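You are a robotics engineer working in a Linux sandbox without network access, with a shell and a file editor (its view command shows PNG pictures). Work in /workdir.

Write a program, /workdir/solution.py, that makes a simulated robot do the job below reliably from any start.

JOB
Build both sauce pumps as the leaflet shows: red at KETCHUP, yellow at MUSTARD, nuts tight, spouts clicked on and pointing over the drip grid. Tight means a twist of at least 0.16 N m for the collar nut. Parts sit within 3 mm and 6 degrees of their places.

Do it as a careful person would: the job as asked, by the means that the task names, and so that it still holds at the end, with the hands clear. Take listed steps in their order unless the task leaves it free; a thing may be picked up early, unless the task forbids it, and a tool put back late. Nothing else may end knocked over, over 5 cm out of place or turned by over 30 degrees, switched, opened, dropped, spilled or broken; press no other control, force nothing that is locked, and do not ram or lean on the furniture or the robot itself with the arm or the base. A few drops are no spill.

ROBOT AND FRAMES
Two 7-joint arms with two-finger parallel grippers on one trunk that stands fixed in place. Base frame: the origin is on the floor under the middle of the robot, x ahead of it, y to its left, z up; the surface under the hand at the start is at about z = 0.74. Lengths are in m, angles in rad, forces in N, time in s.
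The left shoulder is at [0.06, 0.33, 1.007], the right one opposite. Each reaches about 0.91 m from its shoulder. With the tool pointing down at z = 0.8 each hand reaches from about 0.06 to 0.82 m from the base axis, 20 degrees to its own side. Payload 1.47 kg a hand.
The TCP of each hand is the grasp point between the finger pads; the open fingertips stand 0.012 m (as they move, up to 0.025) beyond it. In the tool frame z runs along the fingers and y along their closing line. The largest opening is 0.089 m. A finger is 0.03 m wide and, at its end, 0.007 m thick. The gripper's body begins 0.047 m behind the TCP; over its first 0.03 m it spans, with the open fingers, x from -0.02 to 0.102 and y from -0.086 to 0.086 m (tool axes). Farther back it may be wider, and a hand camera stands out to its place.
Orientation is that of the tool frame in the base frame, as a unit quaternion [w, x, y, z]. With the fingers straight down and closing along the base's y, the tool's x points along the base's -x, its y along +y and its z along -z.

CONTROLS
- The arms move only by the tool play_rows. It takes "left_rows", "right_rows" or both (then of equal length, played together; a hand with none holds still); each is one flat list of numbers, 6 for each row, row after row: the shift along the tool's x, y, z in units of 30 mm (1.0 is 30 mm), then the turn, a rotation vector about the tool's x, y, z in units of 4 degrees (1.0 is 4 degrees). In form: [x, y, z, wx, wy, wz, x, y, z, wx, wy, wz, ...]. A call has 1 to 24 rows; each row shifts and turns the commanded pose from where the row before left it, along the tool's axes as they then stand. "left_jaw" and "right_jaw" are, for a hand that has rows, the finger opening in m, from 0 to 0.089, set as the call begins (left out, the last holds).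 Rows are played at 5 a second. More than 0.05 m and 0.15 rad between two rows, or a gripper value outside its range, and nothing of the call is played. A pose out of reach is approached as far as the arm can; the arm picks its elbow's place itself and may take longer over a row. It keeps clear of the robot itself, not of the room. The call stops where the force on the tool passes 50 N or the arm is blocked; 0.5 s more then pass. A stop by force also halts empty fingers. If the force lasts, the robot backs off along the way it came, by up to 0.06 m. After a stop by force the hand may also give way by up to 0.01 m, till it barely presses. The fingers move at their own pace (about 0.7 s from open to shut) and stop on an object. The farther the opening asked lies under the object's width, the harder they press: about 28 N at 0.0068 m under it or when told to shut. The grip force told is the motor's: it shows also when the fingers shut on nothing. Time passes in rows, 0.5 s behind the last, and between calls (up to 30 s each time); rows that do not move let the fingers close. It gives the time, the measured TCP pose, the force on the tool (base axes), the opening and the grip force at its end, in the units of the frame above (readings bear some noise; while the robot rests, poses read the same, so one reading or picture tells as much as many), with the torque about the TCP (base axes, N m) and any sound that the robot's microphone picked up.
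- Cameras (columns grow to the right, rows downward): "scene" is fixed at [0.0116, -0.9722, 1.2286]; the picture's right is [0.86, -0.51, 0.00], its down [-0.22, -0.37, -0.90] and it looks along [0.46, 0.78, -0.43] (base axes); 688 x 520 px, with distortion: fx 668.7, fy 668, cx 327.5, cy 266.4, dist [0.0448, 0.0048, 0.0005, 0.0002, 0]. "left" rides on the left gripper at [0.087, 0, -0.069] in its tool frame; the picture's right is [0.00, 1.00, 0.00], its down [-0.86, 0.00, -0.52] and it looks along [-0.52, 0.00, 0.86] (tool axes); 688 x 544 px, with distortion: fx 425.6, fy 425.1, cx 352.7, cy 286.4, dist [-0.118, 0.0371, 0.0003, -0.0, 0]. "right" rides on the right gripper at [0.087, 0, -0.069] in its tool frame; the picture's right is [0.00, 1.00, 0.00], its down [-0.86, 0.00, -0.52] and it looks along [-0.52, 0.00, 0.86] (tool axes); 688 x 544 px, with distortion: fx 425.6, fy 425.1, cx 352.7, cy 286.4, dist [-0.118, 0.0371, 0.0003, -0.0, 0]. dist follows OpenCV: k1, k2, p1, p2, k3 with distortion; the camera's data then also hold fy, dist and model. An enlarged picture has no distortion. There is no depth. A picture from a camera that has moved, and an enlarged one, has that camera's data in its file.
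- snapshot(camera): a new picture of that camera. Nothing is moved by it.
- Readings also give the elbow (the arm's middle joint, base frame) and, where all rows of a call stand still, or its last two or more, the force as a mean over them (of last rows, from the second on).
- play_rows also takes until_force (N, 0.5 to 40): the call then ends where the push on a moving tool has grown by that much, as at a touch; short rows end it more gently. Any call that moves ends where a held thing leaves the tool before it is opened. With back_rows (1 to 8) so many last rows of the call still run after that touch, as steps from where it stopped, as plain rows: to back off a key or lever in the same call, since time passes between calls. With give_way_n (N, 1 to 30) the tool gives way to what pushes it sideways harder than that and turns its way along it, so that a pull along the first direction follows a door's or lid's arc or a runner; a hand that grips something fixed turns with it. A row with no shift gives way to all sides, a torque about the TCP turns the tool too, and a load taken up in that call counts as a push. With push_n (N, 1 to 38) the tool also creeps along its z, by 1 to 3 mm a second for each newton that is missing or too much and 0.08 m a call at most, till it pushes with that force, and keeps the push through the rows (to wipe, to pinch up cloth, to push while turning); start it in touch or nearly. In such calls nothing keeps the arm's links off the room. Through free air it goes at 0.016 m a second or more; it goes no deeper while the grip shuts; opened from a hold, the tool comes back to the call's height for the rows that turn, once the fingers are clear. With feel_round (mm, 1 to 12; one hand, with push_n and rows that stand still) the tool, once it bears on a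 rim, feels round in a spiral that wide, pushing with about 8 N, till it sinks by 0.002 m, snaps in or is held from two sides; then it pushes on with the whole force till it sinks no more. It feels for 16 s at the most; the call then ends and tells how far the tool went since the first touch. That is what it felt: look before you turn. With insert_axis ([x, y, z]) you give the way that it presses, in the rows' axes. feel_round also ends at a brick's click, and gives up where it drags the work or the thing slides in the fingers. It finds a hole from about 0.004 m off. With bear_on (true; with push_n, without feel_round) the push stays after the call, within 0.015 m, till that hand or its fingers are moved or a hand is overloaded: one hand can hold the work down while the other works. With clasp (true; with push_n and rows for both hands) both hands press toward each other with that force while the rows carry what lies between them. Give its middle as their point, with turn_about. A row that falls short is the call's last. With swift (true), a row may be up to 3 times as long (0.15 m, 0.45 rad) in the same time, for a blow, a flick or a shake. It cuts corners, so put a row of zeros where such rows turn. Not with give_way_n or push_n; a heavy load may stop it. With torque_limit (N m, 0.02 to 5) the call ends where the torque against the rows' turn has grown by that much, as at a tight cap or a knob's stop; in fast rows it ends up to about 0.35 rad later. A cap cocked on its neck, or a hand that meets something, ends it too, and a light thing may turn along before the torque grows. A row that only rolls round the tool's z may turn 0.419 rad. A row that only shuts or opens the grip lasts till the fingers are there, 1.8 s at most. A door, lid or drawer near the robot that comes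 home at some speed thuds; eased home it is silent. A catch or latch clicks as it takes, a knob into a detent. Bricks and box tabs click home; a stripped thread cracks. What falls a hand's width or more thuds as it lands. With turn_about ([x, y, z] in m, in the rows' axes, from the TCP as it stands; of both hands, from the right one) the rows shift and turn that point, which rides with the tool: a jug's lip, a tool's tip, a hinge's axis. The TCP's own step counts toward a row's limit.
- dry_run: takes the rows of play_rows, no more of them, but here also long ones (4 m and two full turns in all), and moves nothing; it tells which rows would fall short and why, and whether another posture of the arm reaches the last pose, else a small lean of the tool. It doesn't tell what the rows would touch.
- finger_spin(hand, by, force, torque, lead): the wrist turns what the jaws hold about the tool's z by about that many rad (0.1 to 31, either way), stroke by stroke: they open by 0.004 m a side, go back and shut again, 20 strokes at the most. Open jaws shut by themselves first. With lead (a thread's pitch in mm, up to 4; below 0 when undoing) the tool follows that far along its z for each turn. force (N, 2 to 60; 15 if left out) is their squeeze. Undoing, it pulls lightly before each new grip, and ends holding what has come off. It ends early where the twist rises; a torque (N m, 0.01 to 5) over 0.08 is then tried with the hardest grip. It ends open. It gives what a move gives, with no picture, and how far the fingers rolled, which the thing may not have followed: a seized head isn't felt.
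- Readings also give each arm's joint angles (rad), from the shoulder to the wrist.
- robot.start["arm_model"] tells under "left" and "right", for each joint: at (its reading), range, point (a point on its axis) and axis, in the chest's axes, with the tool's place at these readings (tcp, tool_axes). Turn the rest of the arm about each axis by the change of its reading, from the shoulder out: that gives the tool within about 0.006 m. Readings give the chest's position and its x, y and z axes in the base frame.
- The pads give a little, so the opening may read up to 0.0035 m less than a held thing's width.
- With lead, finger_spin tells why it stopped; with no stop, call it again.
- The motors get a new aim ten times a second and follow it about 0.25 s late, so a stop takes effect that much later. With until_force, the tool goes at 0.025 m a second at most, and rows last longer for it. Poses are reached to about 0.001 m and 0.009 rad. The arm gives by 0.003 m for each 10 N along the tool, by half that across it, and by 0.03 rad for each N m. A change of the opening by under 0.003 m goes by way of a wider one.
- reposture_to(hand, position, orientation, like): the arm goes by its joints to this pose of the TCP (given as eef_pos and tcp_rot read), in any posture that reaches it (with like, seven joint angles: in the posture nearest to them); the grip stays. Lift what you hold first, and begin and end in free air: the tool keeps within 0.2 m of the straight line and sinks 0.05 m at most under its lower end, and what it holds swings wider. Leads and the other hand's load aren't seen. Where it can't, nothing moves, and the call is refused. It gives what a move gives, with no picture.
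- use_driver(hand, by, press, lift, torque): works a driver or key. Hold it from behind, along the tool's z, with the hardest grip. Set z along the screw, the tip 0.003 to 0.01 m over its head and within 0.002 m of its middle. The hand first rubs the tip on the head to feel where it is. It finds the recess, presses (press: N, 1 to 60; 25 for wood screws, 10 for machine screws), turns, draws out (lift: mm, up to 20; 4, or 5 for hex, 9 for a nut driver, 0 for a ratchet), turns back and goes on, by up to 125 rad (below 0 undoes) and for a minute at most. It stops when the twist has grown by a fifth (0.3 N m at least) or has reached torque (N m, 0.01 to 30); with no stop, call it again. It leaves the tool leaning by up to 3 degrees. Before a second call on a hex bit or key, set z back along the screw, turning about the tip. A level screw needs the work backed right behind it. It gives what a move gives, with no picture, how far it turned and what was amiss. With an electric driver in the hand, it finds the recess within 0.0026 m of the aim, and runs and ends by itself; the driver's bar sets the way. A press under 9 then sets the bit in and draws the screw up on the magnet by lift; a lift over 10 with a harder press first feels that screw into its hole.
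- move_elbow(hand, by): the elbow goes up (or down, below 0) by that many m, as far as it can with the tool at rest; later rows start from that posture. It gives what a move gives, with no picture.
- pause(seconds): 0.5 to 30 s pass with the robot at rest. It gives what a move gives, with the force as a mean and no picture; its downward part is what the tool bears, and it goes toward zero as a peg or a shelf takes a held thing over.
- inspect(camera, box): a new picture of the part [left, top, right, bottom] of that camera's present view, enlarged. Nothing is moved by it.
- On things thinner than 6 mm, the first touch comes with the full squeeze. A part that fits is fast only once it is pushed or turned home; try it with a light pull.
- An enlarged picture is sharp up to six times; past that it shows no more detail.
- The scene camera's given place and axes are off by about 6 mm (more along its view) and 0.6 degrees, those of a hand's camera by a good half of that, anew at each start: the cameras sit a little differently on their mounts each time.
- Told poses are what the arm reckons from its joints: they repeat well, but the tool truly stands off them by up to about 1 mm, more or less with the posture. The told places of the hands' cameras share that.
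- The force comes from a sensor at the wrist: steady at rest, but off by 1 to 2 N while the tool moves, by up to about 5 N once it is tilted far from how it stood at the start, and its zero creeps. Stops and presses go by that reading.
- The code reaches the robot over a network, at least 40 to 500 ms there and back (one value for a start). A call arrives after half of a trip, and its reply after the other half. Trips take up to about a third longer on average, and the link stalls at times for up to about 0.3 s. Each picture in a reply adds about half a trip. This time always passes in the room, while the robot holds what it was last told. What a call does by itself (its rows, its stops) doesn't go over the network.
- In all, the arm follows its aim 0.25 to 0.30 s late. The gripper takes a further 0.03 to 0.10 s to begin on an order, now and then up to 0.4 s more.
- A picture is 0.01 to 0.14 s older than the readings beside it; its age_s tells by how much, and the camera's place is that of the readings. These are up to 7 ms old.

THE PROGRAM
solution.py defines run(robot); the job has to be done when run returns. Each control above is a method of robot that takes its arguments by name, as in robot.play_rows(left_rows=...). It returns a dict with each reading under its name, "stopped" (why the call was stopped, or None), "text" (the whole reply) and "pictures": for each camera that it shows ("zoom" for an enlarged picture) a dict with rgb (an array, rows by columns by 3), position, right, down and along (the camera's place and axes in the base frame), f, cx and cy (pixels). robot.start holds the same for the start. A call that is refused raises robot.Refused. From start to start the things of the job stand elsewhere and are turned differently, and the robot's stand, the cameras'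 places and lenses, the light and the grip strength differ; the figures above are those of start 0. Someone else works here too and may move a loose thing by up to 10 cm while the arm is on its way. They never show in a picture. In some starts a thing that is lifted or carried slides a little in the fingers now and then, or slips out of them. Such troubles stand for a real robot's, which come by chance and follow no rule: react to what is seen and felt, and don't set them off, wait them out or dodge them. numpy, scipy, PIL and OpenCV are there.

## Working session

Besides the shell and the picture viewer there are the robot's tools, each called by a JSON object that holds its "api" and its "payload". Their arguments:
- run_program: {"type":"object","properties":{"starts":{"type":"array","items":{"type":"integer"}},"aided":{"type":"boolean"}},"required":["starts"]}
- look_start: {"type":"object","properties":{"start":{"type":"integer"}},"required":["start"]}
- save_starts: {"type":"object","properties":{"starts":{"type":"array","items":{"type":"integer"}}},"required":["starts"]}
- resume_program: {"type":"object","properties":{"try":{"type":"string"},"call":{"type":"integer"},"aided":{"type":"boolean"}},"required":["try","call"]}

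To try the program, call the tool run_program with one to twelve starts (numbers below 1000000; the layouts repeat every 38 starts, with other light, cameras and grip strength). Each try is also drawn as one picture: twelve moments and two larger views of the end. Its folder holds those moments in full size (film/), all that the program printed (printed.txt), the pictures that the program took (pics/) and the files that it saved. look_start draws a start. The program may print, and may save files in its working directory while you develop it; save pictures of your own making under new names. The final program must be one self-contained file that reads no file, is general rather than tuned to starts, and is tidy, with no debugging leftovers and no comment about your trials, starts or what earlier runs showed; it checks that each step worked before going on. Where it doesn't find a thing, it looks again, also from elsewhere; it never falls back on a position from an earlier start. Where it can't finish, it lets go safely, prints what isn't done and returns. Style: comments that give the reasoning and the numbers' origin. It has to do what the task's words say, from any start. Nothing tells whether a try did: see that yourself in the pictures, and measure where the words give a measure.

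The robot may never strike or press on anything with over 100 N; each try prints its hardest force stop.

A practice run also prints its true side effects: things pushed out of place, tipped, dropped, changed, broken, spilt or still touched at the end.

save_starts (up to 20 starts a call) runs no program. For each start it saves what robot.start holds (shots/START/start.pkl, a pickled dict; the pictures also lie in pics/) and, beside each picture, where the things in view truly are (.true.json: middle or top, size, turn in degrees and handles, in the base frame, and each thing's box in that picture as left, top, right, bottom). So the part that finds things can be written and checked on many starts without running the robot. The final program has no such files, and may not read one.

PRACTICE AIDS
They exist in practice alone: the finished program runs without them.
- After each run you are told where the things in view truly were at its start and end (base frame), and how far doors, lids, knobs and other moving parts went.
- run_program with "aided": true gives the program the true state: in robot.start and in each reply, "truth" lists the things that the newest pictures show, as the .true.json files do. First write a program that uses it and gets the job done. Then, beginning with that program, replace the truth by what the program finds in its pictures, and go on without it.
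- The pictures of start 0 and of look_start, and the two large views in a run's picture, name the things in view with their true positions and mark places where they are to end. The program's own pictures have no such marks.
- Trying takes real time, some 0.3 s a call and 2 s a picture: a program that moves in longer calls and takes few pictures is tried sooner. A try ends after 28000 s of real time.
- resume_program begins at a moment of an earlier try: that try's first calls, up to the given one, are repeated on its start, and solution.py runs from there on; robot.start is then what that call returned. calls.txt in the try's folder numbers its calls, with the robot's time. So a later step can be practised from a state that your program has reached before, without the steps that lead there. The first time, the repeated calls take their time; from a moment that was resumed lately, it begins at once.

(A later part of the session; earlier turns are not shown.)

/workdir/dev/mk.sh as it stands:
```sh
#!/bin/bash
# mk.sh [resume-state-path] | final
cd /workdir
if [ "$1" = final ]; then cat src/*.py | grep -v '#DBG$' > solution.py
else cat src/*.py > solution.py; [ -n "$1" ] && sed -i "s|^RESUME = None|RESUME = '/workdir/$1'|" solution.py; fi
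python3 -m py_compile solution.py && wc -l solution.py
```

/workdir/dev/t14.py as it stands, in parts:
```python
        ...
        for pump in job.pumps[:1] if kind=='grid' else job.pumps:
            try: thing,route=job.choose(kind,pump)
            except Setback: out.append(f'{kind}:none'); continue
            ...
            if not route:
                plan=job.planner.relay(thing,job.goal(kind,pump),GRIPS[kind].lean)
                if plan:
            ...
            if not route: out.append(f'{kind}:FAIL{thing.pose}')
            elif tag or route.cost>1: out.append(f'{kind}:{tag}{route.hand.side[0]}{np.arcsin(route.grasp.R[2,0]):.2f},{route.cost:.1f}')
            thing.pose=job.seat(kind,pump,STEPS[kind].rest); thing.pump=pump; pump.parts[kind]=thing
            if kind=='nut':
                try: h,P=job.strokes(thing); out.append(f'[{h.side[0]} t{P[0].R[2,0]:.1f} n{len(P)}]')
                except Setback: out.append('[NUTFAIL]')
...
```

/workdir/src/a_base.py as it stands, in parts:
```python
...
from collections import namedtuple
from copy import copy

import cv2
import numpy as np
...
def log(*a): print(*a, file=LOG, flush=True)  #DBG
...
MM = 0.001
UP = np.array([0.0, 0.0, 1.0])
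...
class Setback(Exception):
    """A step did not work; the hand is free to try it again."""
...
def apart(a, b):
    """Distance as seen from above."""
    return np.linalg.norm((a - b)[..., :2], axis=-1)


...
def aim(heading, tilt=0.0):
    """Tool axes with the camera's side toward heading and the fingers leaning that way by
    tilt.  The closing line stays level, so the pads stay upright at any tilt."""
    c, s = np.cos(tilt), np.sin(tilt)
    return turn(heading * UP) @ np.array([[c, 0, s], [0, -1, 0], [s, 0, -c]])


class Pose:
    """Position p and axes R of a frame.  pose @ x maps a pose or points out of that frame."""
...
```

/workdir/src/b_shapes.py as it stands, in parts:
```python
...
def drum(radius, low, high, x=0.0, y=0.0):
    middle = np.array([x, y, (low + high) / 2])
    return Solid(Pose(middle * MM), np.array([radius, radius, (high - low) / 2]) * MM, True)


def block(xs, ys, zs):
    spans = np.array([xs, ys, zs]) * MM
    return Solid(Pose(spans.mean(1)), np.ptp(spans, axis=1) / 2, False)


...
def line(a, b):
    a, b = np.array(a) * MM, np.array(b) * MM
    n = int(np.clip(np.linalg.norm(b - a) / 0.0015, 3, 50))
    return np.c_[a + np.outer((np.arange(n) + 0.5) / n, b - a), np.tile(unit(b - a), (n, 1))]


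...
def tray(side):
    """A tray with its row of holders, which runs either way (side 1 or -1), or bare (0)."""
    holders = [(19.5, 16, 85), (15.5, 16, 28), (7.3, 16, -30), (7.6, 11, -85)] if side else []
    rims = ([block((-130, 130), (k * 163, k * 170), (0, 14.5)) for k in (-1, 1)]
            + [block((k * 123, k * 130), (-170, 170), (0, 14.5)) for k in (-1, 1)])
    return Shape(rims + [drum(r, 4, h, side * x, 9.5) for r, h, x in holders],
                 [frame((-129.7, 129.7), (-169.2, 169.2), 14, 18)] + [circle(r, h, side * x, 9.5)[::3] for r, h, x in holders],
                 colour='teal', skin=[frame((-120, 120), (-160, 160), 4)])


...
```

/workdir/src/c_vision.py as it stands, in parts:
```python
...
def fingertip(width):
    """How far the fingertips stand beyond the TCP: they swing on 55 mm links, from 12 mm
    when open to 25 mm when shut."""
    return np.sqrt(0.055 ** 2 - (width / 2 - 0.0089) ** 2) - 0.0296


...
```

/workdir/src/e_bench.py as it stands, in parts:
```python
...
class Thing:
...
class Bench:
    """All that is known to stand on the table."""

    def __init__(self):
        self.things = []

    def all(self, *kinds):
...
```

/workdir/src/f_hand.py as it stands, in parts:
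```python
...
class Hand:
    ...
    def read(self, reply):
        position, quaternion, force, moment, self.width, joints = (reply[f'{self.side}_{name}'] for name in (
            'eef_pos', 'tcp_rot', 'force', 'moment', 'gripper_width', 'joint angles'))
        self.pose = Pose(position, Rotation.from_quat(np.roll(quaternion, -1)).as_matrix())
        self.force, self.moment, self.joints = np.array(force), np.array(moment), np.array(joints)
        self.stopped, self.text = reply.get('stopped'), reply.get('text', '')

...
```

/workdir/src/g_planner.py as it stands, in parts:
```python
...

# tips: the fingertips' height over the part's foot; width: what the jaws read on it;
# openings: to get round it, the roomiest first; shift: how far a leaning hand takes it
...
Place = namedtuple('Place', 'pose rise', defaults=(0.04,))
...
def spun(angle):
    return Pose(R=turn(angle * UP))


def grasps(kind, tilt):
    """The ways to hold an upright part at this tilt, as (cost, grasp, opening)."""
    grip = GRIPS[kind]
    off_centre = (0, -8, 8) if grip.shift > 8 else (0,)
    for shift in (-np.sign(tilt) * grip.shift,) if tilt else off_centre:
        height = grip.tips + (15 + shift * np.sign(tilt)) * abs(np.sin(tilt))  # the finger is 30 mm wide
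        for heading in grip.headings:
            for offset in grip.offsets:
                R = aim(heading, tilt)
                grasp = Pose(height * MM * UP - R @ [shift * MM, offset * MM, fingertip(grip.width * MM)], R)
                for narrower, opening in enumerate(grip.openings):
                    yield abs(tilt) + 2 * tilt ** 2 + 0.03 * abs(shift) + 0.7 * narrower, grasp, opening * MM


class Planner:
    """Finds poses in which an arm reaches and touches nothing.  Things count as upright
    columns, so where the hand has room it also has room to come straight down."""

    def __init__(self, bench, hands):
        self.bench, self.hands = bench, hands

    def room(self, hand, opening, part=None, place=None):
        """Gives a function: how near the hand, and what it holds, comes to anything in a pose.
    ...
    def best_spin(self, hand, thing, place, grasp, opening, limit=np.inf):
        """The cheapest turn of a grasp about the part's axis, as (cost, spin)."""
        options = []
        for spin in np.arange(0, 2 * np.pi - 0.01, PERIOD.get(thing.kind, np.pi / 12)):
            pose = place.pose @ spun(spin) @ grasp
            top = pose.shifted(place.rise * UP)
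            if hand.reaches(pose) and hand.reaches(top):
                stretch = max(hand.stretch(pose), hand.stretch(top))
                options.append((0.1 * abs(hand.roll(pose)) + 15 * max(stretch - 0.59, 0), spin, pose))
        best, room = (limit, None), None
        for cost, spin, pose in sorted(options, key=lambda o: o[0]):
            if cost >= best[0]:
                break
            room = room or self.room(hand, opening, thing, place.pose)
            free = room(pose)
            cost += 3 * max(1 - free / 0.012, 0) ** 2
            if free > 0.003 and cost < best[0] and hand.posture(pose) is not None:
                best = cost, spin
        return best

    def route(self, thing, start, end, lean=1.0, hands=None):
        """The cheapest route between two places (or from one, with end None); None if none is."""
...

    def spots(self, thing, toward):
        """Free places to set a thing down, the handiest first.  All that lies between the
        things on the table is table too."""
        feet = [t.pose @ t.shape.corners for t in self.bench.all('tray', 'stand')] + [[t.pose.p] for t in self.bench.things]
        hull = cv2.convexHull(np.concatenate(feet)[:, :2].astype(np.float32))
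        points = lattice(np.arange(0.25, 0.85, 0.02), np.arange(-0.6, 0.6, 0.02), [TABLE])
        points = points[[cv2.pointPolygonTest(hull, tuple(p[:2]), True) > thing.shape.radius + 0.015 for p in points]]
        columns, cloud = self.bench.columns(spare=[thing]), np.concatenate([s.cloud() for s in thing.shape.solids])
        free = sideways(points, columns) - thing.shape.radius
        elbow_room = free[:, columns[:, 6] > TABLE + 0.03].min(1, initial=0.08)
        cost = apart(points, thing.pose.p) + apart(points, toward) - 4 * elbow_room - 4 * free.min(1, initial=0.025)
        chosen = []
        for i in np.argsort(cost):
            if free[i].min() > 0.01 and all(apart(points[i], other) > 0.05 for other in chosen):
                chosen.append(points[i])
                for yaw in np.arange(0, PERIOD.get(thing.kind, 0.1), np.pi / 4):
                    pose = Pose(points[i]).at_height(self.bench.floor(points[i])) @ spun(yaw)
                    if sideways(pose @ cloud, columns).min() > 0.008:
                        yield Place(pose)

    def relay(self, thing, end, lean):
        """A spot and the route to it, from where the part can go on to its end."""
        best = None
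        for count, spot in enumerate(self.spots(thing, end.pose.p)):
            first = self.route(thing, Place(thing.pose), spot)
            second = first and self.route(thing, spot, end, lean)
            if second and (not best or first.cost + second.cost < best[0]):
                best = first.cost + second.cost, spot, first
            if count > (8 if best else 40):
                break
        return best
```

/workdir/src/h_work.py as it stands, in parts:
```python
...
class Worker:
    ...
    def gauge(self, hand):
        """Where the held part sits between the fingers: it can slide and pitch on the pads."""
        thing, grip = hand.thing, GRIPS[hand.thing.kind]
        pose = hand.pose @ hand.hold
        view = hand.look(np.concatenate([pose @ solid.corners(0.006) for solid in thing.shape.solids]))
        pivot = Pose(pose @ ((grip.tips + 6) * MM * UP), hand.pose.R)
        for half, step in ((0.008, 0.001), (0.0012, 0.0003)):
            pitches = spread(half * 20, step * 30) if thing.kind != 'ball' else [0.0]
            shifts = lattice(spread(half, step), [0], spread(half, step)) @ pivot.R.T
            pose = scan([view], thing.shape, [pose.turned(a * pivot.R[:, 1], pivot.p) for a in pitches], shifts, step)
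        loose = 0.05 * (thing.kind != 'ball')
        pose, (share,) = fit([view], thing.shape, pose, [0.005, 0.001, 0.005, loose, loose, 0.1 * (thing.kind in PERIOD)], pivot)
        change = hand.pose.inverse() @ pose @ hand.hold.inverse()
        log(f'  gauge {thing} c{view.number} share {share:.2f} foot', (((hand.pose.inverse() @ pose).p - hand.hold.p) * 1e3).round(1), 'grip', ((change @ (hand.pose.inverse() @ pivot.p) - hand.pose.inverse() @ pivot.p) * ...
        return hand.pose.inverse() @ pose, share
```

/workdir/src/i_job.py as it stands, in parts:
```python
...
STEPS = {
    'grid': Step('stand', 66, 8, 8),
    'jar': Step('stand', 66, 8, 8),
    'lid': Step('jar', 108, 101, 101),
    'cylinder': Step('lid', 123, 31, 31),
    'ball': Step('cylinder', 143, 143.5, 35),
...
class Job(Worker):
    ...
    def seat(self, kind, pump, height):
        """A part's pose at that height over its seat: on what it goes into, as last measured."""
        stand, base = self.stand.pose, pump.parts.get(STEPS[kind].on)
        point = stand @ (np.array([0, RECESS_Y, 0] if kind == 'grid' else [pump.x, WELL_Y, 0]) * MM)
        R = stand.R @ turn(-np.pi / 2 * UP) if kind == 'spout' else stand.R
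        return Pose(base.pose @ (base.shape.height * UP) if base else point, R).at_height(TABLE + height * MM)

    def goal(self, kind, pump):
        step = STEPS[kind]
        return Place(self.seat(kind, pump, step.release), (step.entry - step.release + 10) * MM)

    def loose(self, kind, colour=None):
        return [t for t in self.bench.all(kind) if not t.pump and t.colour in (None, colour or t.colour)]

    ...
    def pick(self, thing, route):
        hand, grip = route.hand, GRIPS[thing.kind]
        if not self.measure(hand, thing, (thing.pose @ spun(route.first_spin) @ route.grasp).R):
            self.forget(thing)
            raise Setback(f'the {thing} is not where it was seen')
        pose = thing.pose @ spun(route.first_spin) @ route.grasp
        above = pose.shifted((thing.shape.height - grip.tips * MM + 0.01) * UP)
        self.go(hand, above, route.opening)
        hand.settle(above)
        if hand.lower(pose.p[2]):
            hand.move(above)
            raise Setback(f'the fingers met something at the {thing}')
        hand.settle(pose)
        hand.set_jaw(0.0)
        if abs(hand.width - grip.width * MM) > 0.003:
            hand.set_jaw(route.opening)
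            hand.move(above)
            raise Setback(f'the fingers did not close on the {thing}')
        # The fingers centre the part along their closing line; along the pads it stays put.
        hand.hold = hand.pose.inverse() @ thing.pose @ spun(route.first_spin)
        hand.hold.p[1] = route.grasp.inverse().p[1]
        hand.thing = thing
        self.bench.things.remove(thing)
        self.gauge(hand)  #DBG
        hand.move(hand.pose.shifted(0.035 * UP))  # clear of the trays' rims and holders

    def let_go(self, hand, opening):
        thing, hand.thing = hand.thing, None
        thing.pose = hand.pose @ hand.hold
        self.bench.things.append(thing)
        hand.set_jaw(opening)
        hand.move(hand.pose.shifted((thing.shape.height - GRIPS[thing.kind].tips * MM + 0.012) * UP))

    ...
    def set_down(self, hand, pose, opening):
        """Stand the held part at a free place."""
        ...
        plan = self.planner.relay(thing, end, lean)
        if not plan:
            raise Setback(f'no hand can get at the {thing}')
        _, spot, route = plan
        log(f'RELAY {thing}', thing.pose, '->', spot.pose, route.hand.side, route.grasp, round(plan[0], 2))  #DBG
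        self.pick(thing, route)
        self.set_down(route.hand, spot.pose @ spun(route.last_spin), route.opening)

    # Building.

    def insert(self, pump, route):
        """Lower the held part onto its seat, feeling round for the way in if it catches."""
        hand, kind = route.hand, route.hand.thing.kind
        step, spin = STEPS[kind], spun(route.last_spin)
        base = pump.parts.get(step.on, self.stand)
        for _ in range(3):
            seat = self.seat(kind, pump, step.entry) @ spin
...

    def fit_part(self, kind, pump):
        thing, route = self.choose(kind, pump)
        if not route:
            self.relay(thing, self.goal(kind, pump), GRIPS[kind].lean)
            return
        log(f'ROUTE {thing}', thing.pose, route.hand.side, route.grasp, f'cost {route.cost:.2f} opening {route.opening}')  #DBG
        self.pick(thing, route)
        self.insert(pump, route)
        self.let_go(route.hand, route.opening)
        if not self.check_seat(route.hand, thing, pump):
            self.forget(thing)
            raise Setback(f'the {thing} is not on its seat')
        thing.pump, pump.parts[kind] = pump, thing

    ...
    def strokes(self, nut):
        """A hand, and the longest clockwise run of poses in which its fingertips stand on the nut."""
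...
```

View /workdir/v/m.png

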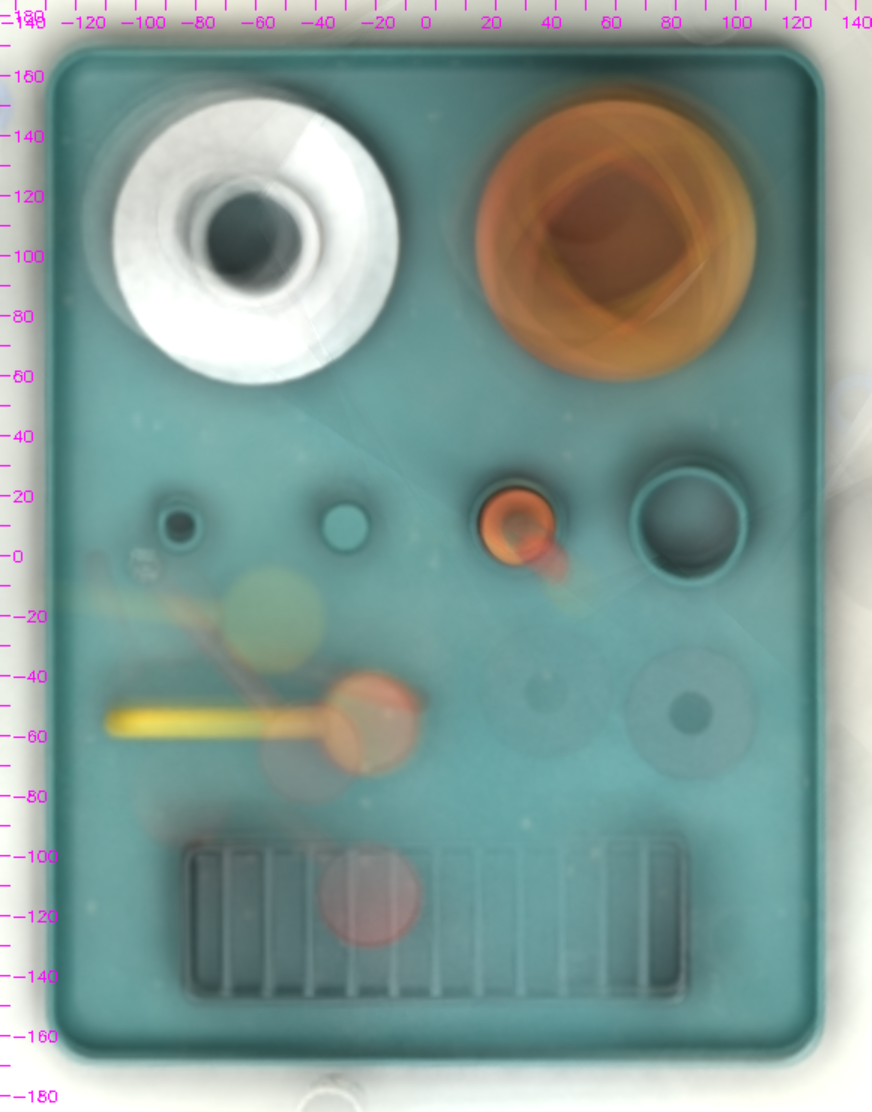

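```bash
cd /workdir; python3 - <<'E'
def sub(f,*pairs):
    s=open(f).read()
    for a,b in pairs:
        assert a in s,(f,a)
        s=s.replace(a,b)
    open(f,'w').write(s)
sub('src/b_shapes.py',
('''    rims = ([block((-130, 130), (k * 163, k * 170), (0, 14.5)) for k in (-1, 1)]
            + [block((k * 123, k * 130), (-170, 170), (0, 14.5)) for k in (-1, 1)])
''','''    rims = ([block((-130, 130), (k * 166.5, k * 170), (0, 14.5)) for k in (-1, 1)]
            + [block((k * 126.5, k * 130), (-170, 170), (0, 14.5)) for k in (-1, 1)]
            + [drum(9, 0, 14.5, x, y) for x in (-128, 128) for y in (-168, 168)])  # the rounded corners
'''),('side * x, 9.5','side * x, 10'))
s=open('src/g_planner.py').read()
a=s.index("# tips: the fingertips'"); b=s.index('TILTS =')
s=s[:a]+'''# tips: the fingertips' heights over the part's foot; width: what the jaws read on it;
# openings: to get round it; shifts: how far off the pads' middle it may sit, the last being
# how far a leaning hand takes it toward the fingers' low corner; lean: the most it may be
# inserted with; headings, offsets: the hand's turn on it, and its axis along the closing line.
# Of each choice the first is the safest.
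Grip = namedtuple('Grip', 'tips width openings shifts lean headings offsets', defaults=((0, 7, 11), 0.6, (0.0,), (0,)))
GRIPS = {
    'grid': Grip((9,), 32, (35,), (0, 5), 0.45, (np.pi / 2,)),       # by its three middle slats
    'jar': Grip((78,), 5.7, (30, 18), (0, 4), 0.3, (0.0,), (-45, 45)),  # by its wall: it is wider than the jaws
    'lid': Grip((12,), 46, (58, 52)),                                # by its neck
    'cylinder': Grip((99.5,), 32, (44, 38)),                         # above its flange
    'ball': Grip((2,), 16, (28, 21), (0, 7, 12)),
    'spring': Grip((35,), 22.5, (34, 29)),
    'plunger': Grip((80,), 12, (28, 20)),
    'nut': Grip((3,), 43.5, (56, 49)),
    'ring': Grip((2,), 22, (34, 27)),
    'spout': Grip((6, 15), 34, (46, 40), (0, 6), 0.45,               # with its tube between the fingers
                  (0.0, np.pi, -0.45, 0.45, np.pi - 0.45, np.pi + 0.45)),
}
'''+s[b:]
a=s.index("    grip = GRIPS[kind]\n    off_centre"); b=s.index('class Planner')
s=s[:a]+'''    grip = GRIPS[kind]
    shifts = [-np.sign(tilt) * grip.shifts[-1]] if tilt else sorted({k * s for s in grip.shifts for k in (-1, 1)})
    for tips, shift, heading, offset, opening in product(grip.tips, shifts, grip.headings, grip.offsets, grip.openings):
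        height = tips + (15 + shift * np.sign(tilt)) * abs(np.sin(tilt))  # the finger is 30 mm wide
        R = aim(heading, tilt)
        grasp = Pose(height * MM * UP - R @ [shift * MM, offset * MM, fingertip(grip.width * MM)], R)
        cost = (abs(tilt) + 2 * tilt ** 2 + (0.3 if tilt else 0.05 * abs(shift)) + 0.4 * abs(np.sin(2 * heading))
                + 0.7 * grip.openings.index(opening) + 0.3 * grip.tips.index(tips))
        yield cost, grasp, opening * MM


'''+s[b:]
open('src/g_planner.py','w').write(s)
sub('src/a_base.py',('from copy import copy\n','from copy import copy\nfrom itertools import product\n'))
sub('src/g_planner.py',
('free > 0.003 and','free > 0.0025 and'),
('''    def relay(self, thing, end, lean):
        """A spot and the route to it, from where the part can go on to its end."""
        best = None
''','''    def relay(self, thing, end, later):
        """A spot and the route to it, from where the planner later can take the part to its end."""
        best = None
        if not self.route(thing, Place(thing.pose), None):
            return None
'''),
("second = first and self.route(thing, spot, end, lean)","second = first and later.route(thing, spot, end, GRIPS[thing.kind].lean)"))
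sub('src/h_work.py',
("        thing, grip = hand.thing, GRIPS[hand.thing.kind]\n        pose = hand.pose @ hand.hold\n","        thing, pose = hand.thing, hand.pose @ hand.hold\n"),
("pivot = Pose(pose @ ((grip.tips + 6) * MM * UP), hand.pose.R)","pivot = hand.pose @ Pose((fingertip(hand.width) - 0.005) * UP)"))
sub('src/i_job.py',
('grip.tips * MM','grip.tips[0] * MM'),('GRIPS[thing.kind].tips * MM','GRIPS[thing.kind].tips[0] * MM'),
('''    def relay(self, thing, end, lean):
        """Move a part to where a hand can take it in a way that suits its seat."""
        plan = self.planner.relay(thing, end, lean)
''','''    def foresee(self, kind):
        """A planner for the table as it will be once that step is done."""
        bench, kinds = Bench(), list(STEPS)[:list(STEPS).index(kind) + 1]
        bench.things = ([t for t in self.bench.things if t.kind not in kinds]
                        + [Thing(k, self.seat(k, pump, STEPS[k].rest)) for k in kinds for pump in self.pumps])
        return Planner(bench, self.hands)

    def hemmed_in(self, steps):
        """A part for one of these steps that the growing pumps will put out of easy reach."""
        for kind in steps:
            later = self.foresee(kind)
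            for thing in self.loose(kind):
                then = later.route(thing, Place(thing.pose), None)
                if not then or then.cost > 2.5:
                    now = self.planner.route(thing, Place(thing.pose), None)
                    if now and (not then or now.cost < then.cost - 1):
                        return thing

    def relay(self, thing, pump):
        """Move a part to where a hand can take it in a way that suits its seat."""
        plan = self.planner.relay(thing, self.goal(thing.kind, pump), self.foresee(thing.kind))
'''),
("            self.relay(thing, self.goal(kind, pump), GRIPS[kind].lean)\n            return\n","            return self.relay(thing, pump)\n"),
('''    def fit_part(self, kind, pump):
''','''    def fit_part(self, kind, pump):
        if kind in ('jar', 'cylinder', 'plunger') and not any(kind in p.parts for p in self.pumps):  # these add height
            while thing := self.hemmed_in(list(STEPS)[list(STEPS).index(kind) + 1:]):
                self.relay(thing, next((p for p in self.pumps if p.colour == thing.colour), pump))
'''))
s=open('dev/t14.py').read()
s=s.replace("""            try: thing,route""","""            if kind in ('jar','cylinder','plunger') and pump is job.pumps[0]:
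                while thing:=job.hemmed_in(list(STEPS)[list(STEPS).index(kind)+1:]):
                    plan=job.planner.relay(thing,job.goal(thing.kind,pump),job.foresee(thing.kind))
                    out.append(f'PRE {thing}'+(f'({plan[2].hand.side[0]}{np.arcsin(plan[2].grasp.R[2,0]):.2f},{plan[2].cost:.1f})' if plan else ' FAIL'))
                    if not plan: break
                    thing.pose=plan[1].pose
            try: thing,route""").replace("plan=job.planner.relay(thing,job.goal(kind,pump),GRIPS[kind].lean)","plan=job.planner.relay(thing,job.goal(kind,pump),job.foresee(kind))").replace("route.cost>1:","route.cost>1.5:").replace("h,P=job.strokes(thing); out.append(f'[{h.side[0]} t{P[0].R[2,0]:.1f} n{len(P)}]')","h,P=job.strokes(thing); len(P)<25 and out.append(f'[{h.side[0]} t{P[0].R[2,0]:.1f} n{len(P)}]')")
open('dev/t14.py','w').write(s)
E
cat > dev/sub.py <<'E'
def sub(f,*pairs):
    f='/workdir/src/'+f; s=open(f).read()
    for a,b in pairs:
        assert a in s,(f,a)
        s=s.replace(a,b)
    open(f,'w').write(s)
def cut(f,a,b,new):
    f='/workdir/src/'+f; s=open(f).read(); i=s.index(a); j=s.index(b,i) if b else len(s)
    open(f,'w').write(s[:i]+new+s[j:])
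E
rm /tmp/bench*.pkl; (python3 dev/t14.py 0 1 2 3 4 5 > /tmp/a.txt 2>&1 &) ; python3 dev/t14.py 6 7 9 10 17 18 > /tmp/b.txt 2>&1; sleep 8; cat /tmp/a.txt /tmp/b.txt
```

```text
0 10s [] ring:l0.00,1.6
1 12s [] jar:RELAY(l0.00,0.1)r0.00,0.1 cylinder:r0.60,1.8 ring:l0.15,2.0
2 13s [] 
3 17s [] PRE ball(l0.30,1.5) ring:FAIL[764.5 -49.5 740.0 y-0.0 t0.0]
4 19s [] PRE ball(r0.45,2.0) ring:l0.60,2.3
5 19s [] ball:l-0.15,2.4 spout:r0.00,1.6
6 11s ['ball'] ball:none nut:r0.00,1.9
7 19s [] ball:r-0.15,3.2 ring:l0.00,2.8
9 7s [] 
10 10s [] ring:l0.60,3.4
17 19s ['jar'] jar:none [r t0.2 n13] ring:RELAY(l0.75,2.8)r0.30,1.0 spout:r0.45,1.8
18 23s [] jar:RELAY(l0.00,0.0)r0.00,0.3 cylinder:RELAY(r0.90,3.5)r0.30,0.9 ball:r0.60,3.5 ball:l0.45,1.6 [r t0.1 n11] spout:r0.30,2.0
```

```bash
cd /workdir; python3 - <<'E'
exec(open('dev/sub.py').read())
sub('g_planner.py',('''    def spots(self''','''    def blocker(self, thing):
        """The loose neighbour without which a hand could get at the part, if there is one."""
        loose = [t for t in self.bench.things if t.kind in GRIPS and not t.pump and t is not thing]
        for other in sorted(loose, key=lambda t: apart(t.pose.p, thing.pose.p))[:4]:
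            without = Planner(Bench(t for t in self.bench.things if t is not other), self.hands)
            if without.route(thing, Place(thing.pose), None) and self.route(other, Place(other.pose), None):
                return other

    def spots(self'''),
('''        if not self.route(thing, Place(thing.pose), None):
            return None
''',''))
sub('e_bench.py',('''    def __init__(self):
        self.things = []
''','''    def __init__(self, things=()):
        self.things = list(things)
'''))
cut('i_job.py','    def foresee(','    # Building.','''    def foresee(self, kind):
        """A planner for the table as it will be once that step is done."""
        kinds = list(STEPS)[:list(STEPS).index(kind) + 1]
        built = [Thing(k, self.seat(k, pump, STEPS[k].rest)) for k in kinds for pump in self.pumps]
        return Planner(Bench([t for t in self.bench.things if t.kind not in kinds] + built), self.hands)

    def hemmed_in(self, steps):
        """A part to move now, because the growing pumps will make it, or one behind it, hard to reach."""
        for kind in steps:
            later = self.foresee(kind)
            for thing in self.loose(kind):
                then = later.route(thing, Place(thing.pose), None)
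                if not then or then.cost > 2.5:
                    now = self.planner.route(thing, Place(thing.pose), None)
                    if now and (not then or now.cost < then.cost - 1):
                        return thing
                    if not then and (other := self.planner.blocker(thing)):
                        return other

    def relay(self, thing, pump):
        """Move a part to where a hand can take it in a way that suits its seat."""
        pump = next((p for p in self.pumps if p.colour == thing.colour), pump)
        plan = self.planner.relay(thing, self.goal(thing.kind, pump), self.foresee(thing.kind))
        if not plan:
            raise Setback(f'no hand can move the {thing}')
        _, spot, route = plan
        log(f'RELAY {thing}', thing.pose, '->', spot.pose, route.hand.side, route.grasp, round(plan[0], 2))  #DBG
        self.pick(thing, route)
        self.set_down(route.hand, spot.pose @ spun(route.last_spin), route.opening)

''')
sub('i_job.py',("self.relay(thing, next((p for p in self.pumps if p.colour == thing.colour), pump))","self.relay(thing, pump)"),
("            return self.relay(thing, pump)\n","""            reachable = self.planner.route(thing, Place(thing.pose), None)
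            return self.relay(thing if reachable else self.planner.blocker(thing) or thing, pump)
"""))
E
python3 dev/t14.py 3; dev/mk.sh
```

```text
3 26s [] PRE ball(l0.30,1.5) PRE spring(r0.30,1.0) PRE ring(r0.30,1.3)
1703 solution.py
```

{"api": "run_program", "payload": {"starts": [0,2,9], "aided": true}}

```text
start 0: the program crashed; ended at 10 s after 4 calls; force stops 0; side effects: none; picture: runs/022_start0/film.png
truly, at the start (base frame, m): sauce pump stand middle [0.436, -0.043, 0.773], turned 178.0 degrees; drip grid middle [0.298, -0.385, 0.753], turned -90.0 degrees; red sauce jar middle [0.525, 0.265, 0.794], turned -90.0 degrees; pump lid middle [0.528, 0.135, 0.755], turned 11.0 degrees; pump cylinder middle [0.448, 0.423, 0.796], turned 96.0 degrees; valve ball middle [0.289, 0.177, 0.752], turned -41.0 degrees; return spring middle [0.527, 0.363, 0.767], turned -23.0 degrees; red-tipped plunger middle [0.43, 0.232, 0.794], turned -90.0 degrees; portion ring middle [0.293, 0.347, 0.747], turned -145.0 degrees; yellow sauce jar middle [0.525, -0.445, 0.794], turned -90.0 degrees; pump lid middle [0.525, -0.325, 0.755], turned -90.0 degrees; pump cylinder middle [0.426, -0.582, 0.796], turned -167.0 degrees; valve ball middle [0.557, -0.567, 0.748], turned 130.0 degrees; return spring middle [0.215, -0.36, 0.767], turned -135.0 degrees; yellow-tipped plunger middle [0.43, -0.412, 0.794], turned -90.0 degrees; portion ring middle [0.365, -0.415, 0.751], turned -90.0 degrees
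truly, at the end (base frame, m): sauce pump stand middle [0.436, -0.043, 0.773], turned 178.0 degrees; drip grid middle [0.298, -0.385, 0.753], turned -90.0 degrees; red sauce jar middle [0.525, 0.265, 0.794], turned -90.0 degrees; pump lid middle [0.528, 0.135, 0.755], turned 11.0 degrees; pump cylinder middle [0.448, 0.423, 0.796], turned 96.0 degrees; valve ball middle [0.289, 0.177, 0.752], turned -41.0 degrees; return spring middle [0.527, 0.363, 0.767], turned -23.0 degrees; red-tipped plunger middle [0.43, 0.232, 0.794], turned -90.0 degrees; portion ring middle [0.293, 0.347, 0.747], turned -145.0 degrees; yellow sauce jar middle [0.525, -0.445, 0.794], turned -90.0 degrees; pump lid middle [0.525, -0.325, 0.755], turned -90.0 degrees; pump cylinder middle [0.426, -0.582, 0.796], turned -167.0 degrees; valve ball middle [0.557, -0.567, 0.748], turned 130.0 degrees; return spring middle [0.215, -0.36, 0.767], turned -135.0 degrees; yellow-tipped plunger middle [0.43, -0.412, 0.794], turned -90.0 degrees; portion ring middle [0.365, -0.415, 0.751], turned -90.0 degrees
Traceback (most recent call last):
  File "solution.py", line 1696, in run
    job.build()
    ~~~~~~~~~^^
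  File "solution.py", line 1664, in build
    views = self.take_stock()
  File "solution.py", line 1228, in take_stock
    own = self.survey(hand)
  File "solution.py", line 1192, in survey
    views += self.overlook(hand, x, y, height)
             ~~~~~~~~~~~~~^^^^^^^^^^^^^^^^^^^^
  File "solution.py", line 1182, in overlook
    return [hand.look()]
            ~~~~~~~~~^^
  File "solution.py", line 960, in look
    picture = self.call('snapshot', camera=self.side)['pictures'][self.side]
              ~~~~~~~~~^^^^^^^^^^^^^^^^^^^^^^^^^^^^^^
  File "solution.py", line 839, in call
    self.read(reply)
    ~~~~~~~~~^^^^^^^
  File "solution.py", line 827, in read
    position, quaternion, force, moment, self.width, joints = (reply[f'{self.side}_{name}'] for name in (
    ^^^^^^^^^^^^^^^^^^^^^^^^^^^^^^^^^^^^^^^^^^^^^^^^^^^^^^^
  File "solution.py", line 827, in <genexpr>
    position, quaternion, force, moment, self.width, joints = (reply[f'{self.side}_{name}'] for name in (
                                                               ~~~~~^^^^^^^^^^^^^^^^^^^^^^^
KeyError: 'right_eef_pos'

start 2: the program crashed; ended at 9 s after 4 calls; force stops 0; side effects: none; picture: runs/022_start2/film.png
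truly, at the start (base frame, m): sauce pump stand middle [0.537, -0.011, 0.773], turned -9.0 degrees; drip grid middle [0.398, -0.335, 0.753], turned -90.0 degrees; red sauce jar middle [0.625, 0.315, 0.794], turned -90.0 degrees; pump lid middle [0.625, 0.195, 0.755], turned -90.0 degrees; pump cylinder middle [0.682, 0.439, 0.796], turned -47.0 degrees; valve ball middle [0.374, 0.292, 0.752], turned 35.0 degrees; return spring middle [0.357, -0.048, 0.767], turned 96.0 degrees; red-tipped plunger middle [0.53, 0.282, 0.794], turned -90.0 degrees; portion ring middle [0.352, 0.039, 0.747], turned 85.0 degrees; yellow sauce jar middle [0.625, -0.395, 0.794], turned -90.0 degrees; pump lid middle [0.625, -0.275, 0.755], turned -90.0 degrees; pump cylinder middle [0.486, -0.533, 0.796], turned -101.0 degrees; valve ball middle [0.588, -0.192, 0.748], turned 92.0 degrees; return spring middle [0.336, -0.301, 0.767], turned 0.0 degrees; yellow-tipped plunger middle [0.53, -0.362, 0.794], turned -90.0 degrees; portion ring middle [0.335, -0.109, 0.747], turned -3.0 degrees
truly, at the end (base frame, m): sauce pump stand middle [0.537, -0.011, 0.773], turned -9.0 degrees; drip grid middle [0.398, -0.335, 0.753], turned -90.0 degrees; red sauce jar middle [0.625, 0.315, 0.794], turned -90.0 degrees; pump lid middle [0.625, 0.195, 0.755], turned -90.0 degrees; pump cylinder middle [0.682, 0.439, 0.796], turned -47.0 degrees; valve ball middle [0.374, 0.292, 0.752], turned 35.0 degrees; return spring middle [0.357, -0.048, 0.767], turned 96.0 degrees; red-tipped plunger middle [0.53, 0.282, 0.794], turned -90.0 degrees; portion ring middle [0.352, 0.039, 0.747], turned 85.0 degrees; yellow sauce jar middle [0.625, -0.395, 0.794], turned -90.0 degrees; pump lid middle [0.625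, -0.275, 0.755], turned -90.0 degrees; pump cylinder middle [0.486, -0.533, 0.796], turned -101.0 degrees; valve ball middle [0.588, -0.192, 0.748], turned 92.0 degrees; return spring middle [0.336, -0.301, 0.767], turned 0.0 degrees; yellow-tipped plunger middle [0.53, -0.362, 0.794], turned -90.0 degrees; portion ring middle [0.335, -0.109, 0.747], turned -3.0 degrees
Traceback (most recent call last):
  File "solution.py", line 1696, in run
    job.build()
    ~~~~~~~~~^^
  File "solution.py", line 1664, in build
    views = self.take_stock()
  File "solution.py", line 1228, in take_stock
    own = self.survey(hand)
  File "solution.py", line 1192, in survey
    views += self.overlook(hand, x, y, height)
             ~~~~~~~~~~~~~^^^^^^^^^^^^^^^^^^^^
  File "solution.py", line 1182, in overlook
    return [hand.look()]
            ~~~~~~~~~^^
  File "solution.py", line 960, in look
    picture = self.call('snapshot', camera=self.side)['pictures'][self.side]
              ~~~~~~~~~^^^^^^^^^^^^^^^^^^^^^^^^^^^^^^
  File "solution.py", line 839, in call
    self.read(reply)
    ~~~~~~~~~^^^^^^^
  File "solution.py", line 827, in read
    position, quaternion, force, moment, self.width, joints = (reply[f'{self.side}_{name}'] for name in (
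    ^^^^^^^^^^^^^^^^^^^^^^^^^^^^^^^^^^^^^^^^^^^^^^^^^^^^^^^
  File "solution.py", line 827, in <genexpr>
    position, quaternion, force, moment, self.width, joints = (reply[f'{self.side}_{name}'] for name in (
                                                               ~~~~~^^^^^^^^^^^^^^^^^^^^^^^
KeyError: 'right_eef_pos'

start 9: the program crashed; ended at 9 s after 4 calls; force stops 0; side effects: none; picture: runs/022_start9/film.png
truly, at the start (base frame, m): sauce pump stand middle [0.457, -0.138, 0.773], turned -152.0 degrees; drip grid middle [0.398, -0.435, 0.753], turned -90.0 degrees; red sauce jar middle [0.61, 0.21, 0.794], turned -91.0 degrees; pump lid middle [0.608, 0.09, 0.755], turned -91.0 degrees; pump cylinder middle [0.515, 0.236, 0.8], turned -91.0 degrees; valve ball middle [0.666, -0.043, 0.748], turned -94.0 degrees; return spring middle [0.359, 0.258, 0.771], turned 36.0 degrees; red-tipped plunger middle [0.514, 0.178, 0.794], turned -91.0 degrees; portion ring middle [0.548, 0.37, 0.747], turned 14.0 degrees; yellow sauce jar middle [0.625, -0.495, 0.794], turned -90.0 degrees; pump lid middle [0.625, -0.375, 0.755], turned -90.0 degrees; pump cylinder middle [0.737, -0.39, 0.796], turned 98.0 degrees; valve ball middle [0.442, -0.587, 0.748], turned -138.0 degrees; return spring middle [0.728, -0.151, 0.767], turned -10.0 degrees; yellow-tipped plunger middle [0.53, -0.462, 0.794], turned -90.0 degrees; portion ring middle [0.72, -0.282, 0.747], turned -97.0 degrees
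truly, at the end (base frame, m): sauce pump stand middle [0.457, -0.138, 0.773], turned -152.0 degrees; drip grid middle [0.398, -0.435, 0.753], turned -90.0 degrees; red sauce jar middle [0.61, 0.21, 0.794], turned -91.0 degrees; pump lid middle [0.608, 0.09, 0.755], turned -91.0 degrees; pump cylinder middle [0.515, 0.236, 0.8], turned -91.0 degrees; valve ball middle [0.666, -0.043, 0.748], turned -94.0 degrees; return spring middle [0.359, 0.258, 0.771], turned 36.0 degrees; red-tipped plunger middle [0.514, 0.178, 0.794], turned -91.0 degrees; portion ring middle [0.548, 0.37, 0.747], turned 14.0 degrees; yellow sauce jar middle [0.625, -0.495, 0.794], turned -90.0 degrees; pump lid middle [0.625, -0.375, 0.755], turned -90.0 degrees; pump cylinder middle [0.737, -0.39, 0.796], turned 98.0 degrees; valve ball middle [0.442, -0.587, 0.748], turned -138.0 degrees; return spring middle [0.728, -0.151, 0.767], turned -10.0 degrees; yellow-tipped plunger middle [0.53, -0.462, 0.794], turned -90.0 degrees; portion ring middle [0.72, -0.282, 0.747], turned -97.0 degrees
Traceback (most recent call last):
  File "solution.py", line 1696, in run
    job.build()
    ~~~~~~~~~^^
  File "solution.py", line 1664, in build
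    views = self.take_stock()
  File "solution.py", line 1228, in take_stock
    own = self.survey(hand)
  File "solution.py", line 1192, in survey
    views += self.overlook(hand, x, y, height)
             ~~~~~~~~~~~~~^^^^^^^^^^^^^^^^^^^^
  File "solution.py", line 1182, in overlook
    return [hand.look()]
            ~~~~~~~~~^^
  File "solution.py", line 960, in look
    picture = self.call('snapshot', camera=self.side)['pictures'][self.side]
              ~~~~~~~~~^^^^^^^^^^^^^^^^^^^^^^^^^^^^^^
  File "solution.py", line 839, in call
    self.read(reply)
    ~~~~~~~~~^^^^^^^
  File "solution.py", line 827, in read
    position, quaternion, force, moment, self.width, joints = (reply[f'{self.side}_{name}'] for name in (
    ^^^^^^^^^^^^^^^^^^^^^^^^^^^^^^^^^^^^^^^^^^^^^^^^^^^^^^^
  File "solution.py", line 827, in <genexpr>
    position, quaternion, force, moment, self.width, joints = (reply[f'{self.side}_{name}'] for name in (
                                                               ~~~~~^^^^^^^^^^^^^^^^^^^^^^^
KeyError: 'right_eef_pos'
```

{"api": "run_program", "payload": {"starts": [9], "aided": true}}

```text
start 9: the program ran to its end; ended at 1661 s after 768 calls; force stops 0; side effects: sauce cylinder red is still touched; picture: runs/023_start9/film.png
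truly, at the start (base frame, m): sauce pump stand middle [0.457, -0.138, 0.773], turned -152.0 degrees; drip grid middle [0.398, -0.435, 0.753], turned -90.0 degrees; red sauce jar middle [0.61, 0.21, 0.794], turned -91.0 degrees; pump lid middle [0.608, 0.09, 0.755], turned -91.0 degrees; pump cylinder middle [0.515, 0.236, 0.8], turned -91.0 degrees; valve ball middle [0.666, -0.043, 0.748], turned -94.0 degrees; return spring middle [0.359, 0.258, 0.771], turned 36.0 degrees; red-tipped plunger middle [0.514, 0.178, 0.794], turned -91.0 degrees; portion ring middle [0.548, 0.37, 0.747], turned 14.0 degrees; yellow sauce jar middle [0.625, -0.495, 0.794], turned -90.0 degrees; pump lid middle [0.625, -0.375, 0.755], turned -90.0 degrees; pump cylinder middle [0.737, -0.39, 0.796], turned 98.0 degrees; valve ball middle [0.442, -0.587, 0.748], turned -138.0 degrees; return spring middle [0.728, -0.151, 0.767], turned -10.0 degrees; yellow-tipped plunger middle [0.53, -0.462, 0.794], turned -90.0 degrees; portion ring middle [0.72, -0.282, 0.747], turned -97.0 degrees
truly, at the end (base frame, m): sauce pump stand middle [0.457, -0.138, 0.773], turned -152.0 degrees; drip grid middle [0.429, -0.084, 0.757], turned 28.0 degrees; red sauce jar middle [0.525, -0.136, 0.798], turned -144.0 degrees; pump lid middle [0.419, -0.192, 0.852], turned -123.0 degrees; pump cylinder middle [0.27, -0.581, 1.064], turned 143.0 degrees; valve ball middle [0.666, -0.043, 0.748], turned -94.0 degrees; return spring middle [0.359, 0.258, 0.771], turned 36.0 degrees; red-tipped plunger middle [0.514, 0.179, 0.794], turned -91.0 degrees; portion ring middle [0.548, 0.37, 0.747], turned 14.0 degrees; yellow sauce jar middle [0.419, -0.191, 0.798], turned -48.0 degrees; pump lid middle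 [0.527, -0.136, 0.852], turned -100.0 degrees; pump cylinder middle [0.527, -0.136, 0.827], turned 110.0 degrees; valve ball middle [0.442, -0.587, 0.748], turned -138.0 degrees; return spring middle [0.728, -0.151, 0.767], turned -10.0 degrees; yellow-tipped plunger middle [0.53, -0.462, 0.794], turned -90.0 degrees; portion ring middle [0.72, -0.282, 0.747], turned -97.0 degrees
cylinder of the red pump: the cylinder is not on its seat
cylinder of the red pump: the cylinder does not go in
cylinder of the red pump: the cylinder does not go in
cylinder of the red pump: the cylinder does not go in
cylinder of the red pump: the cylinder does not go in
cylinder of the red pump: the cylinder does not go in
Not done: gave up on the cylinder of the red pump.
```

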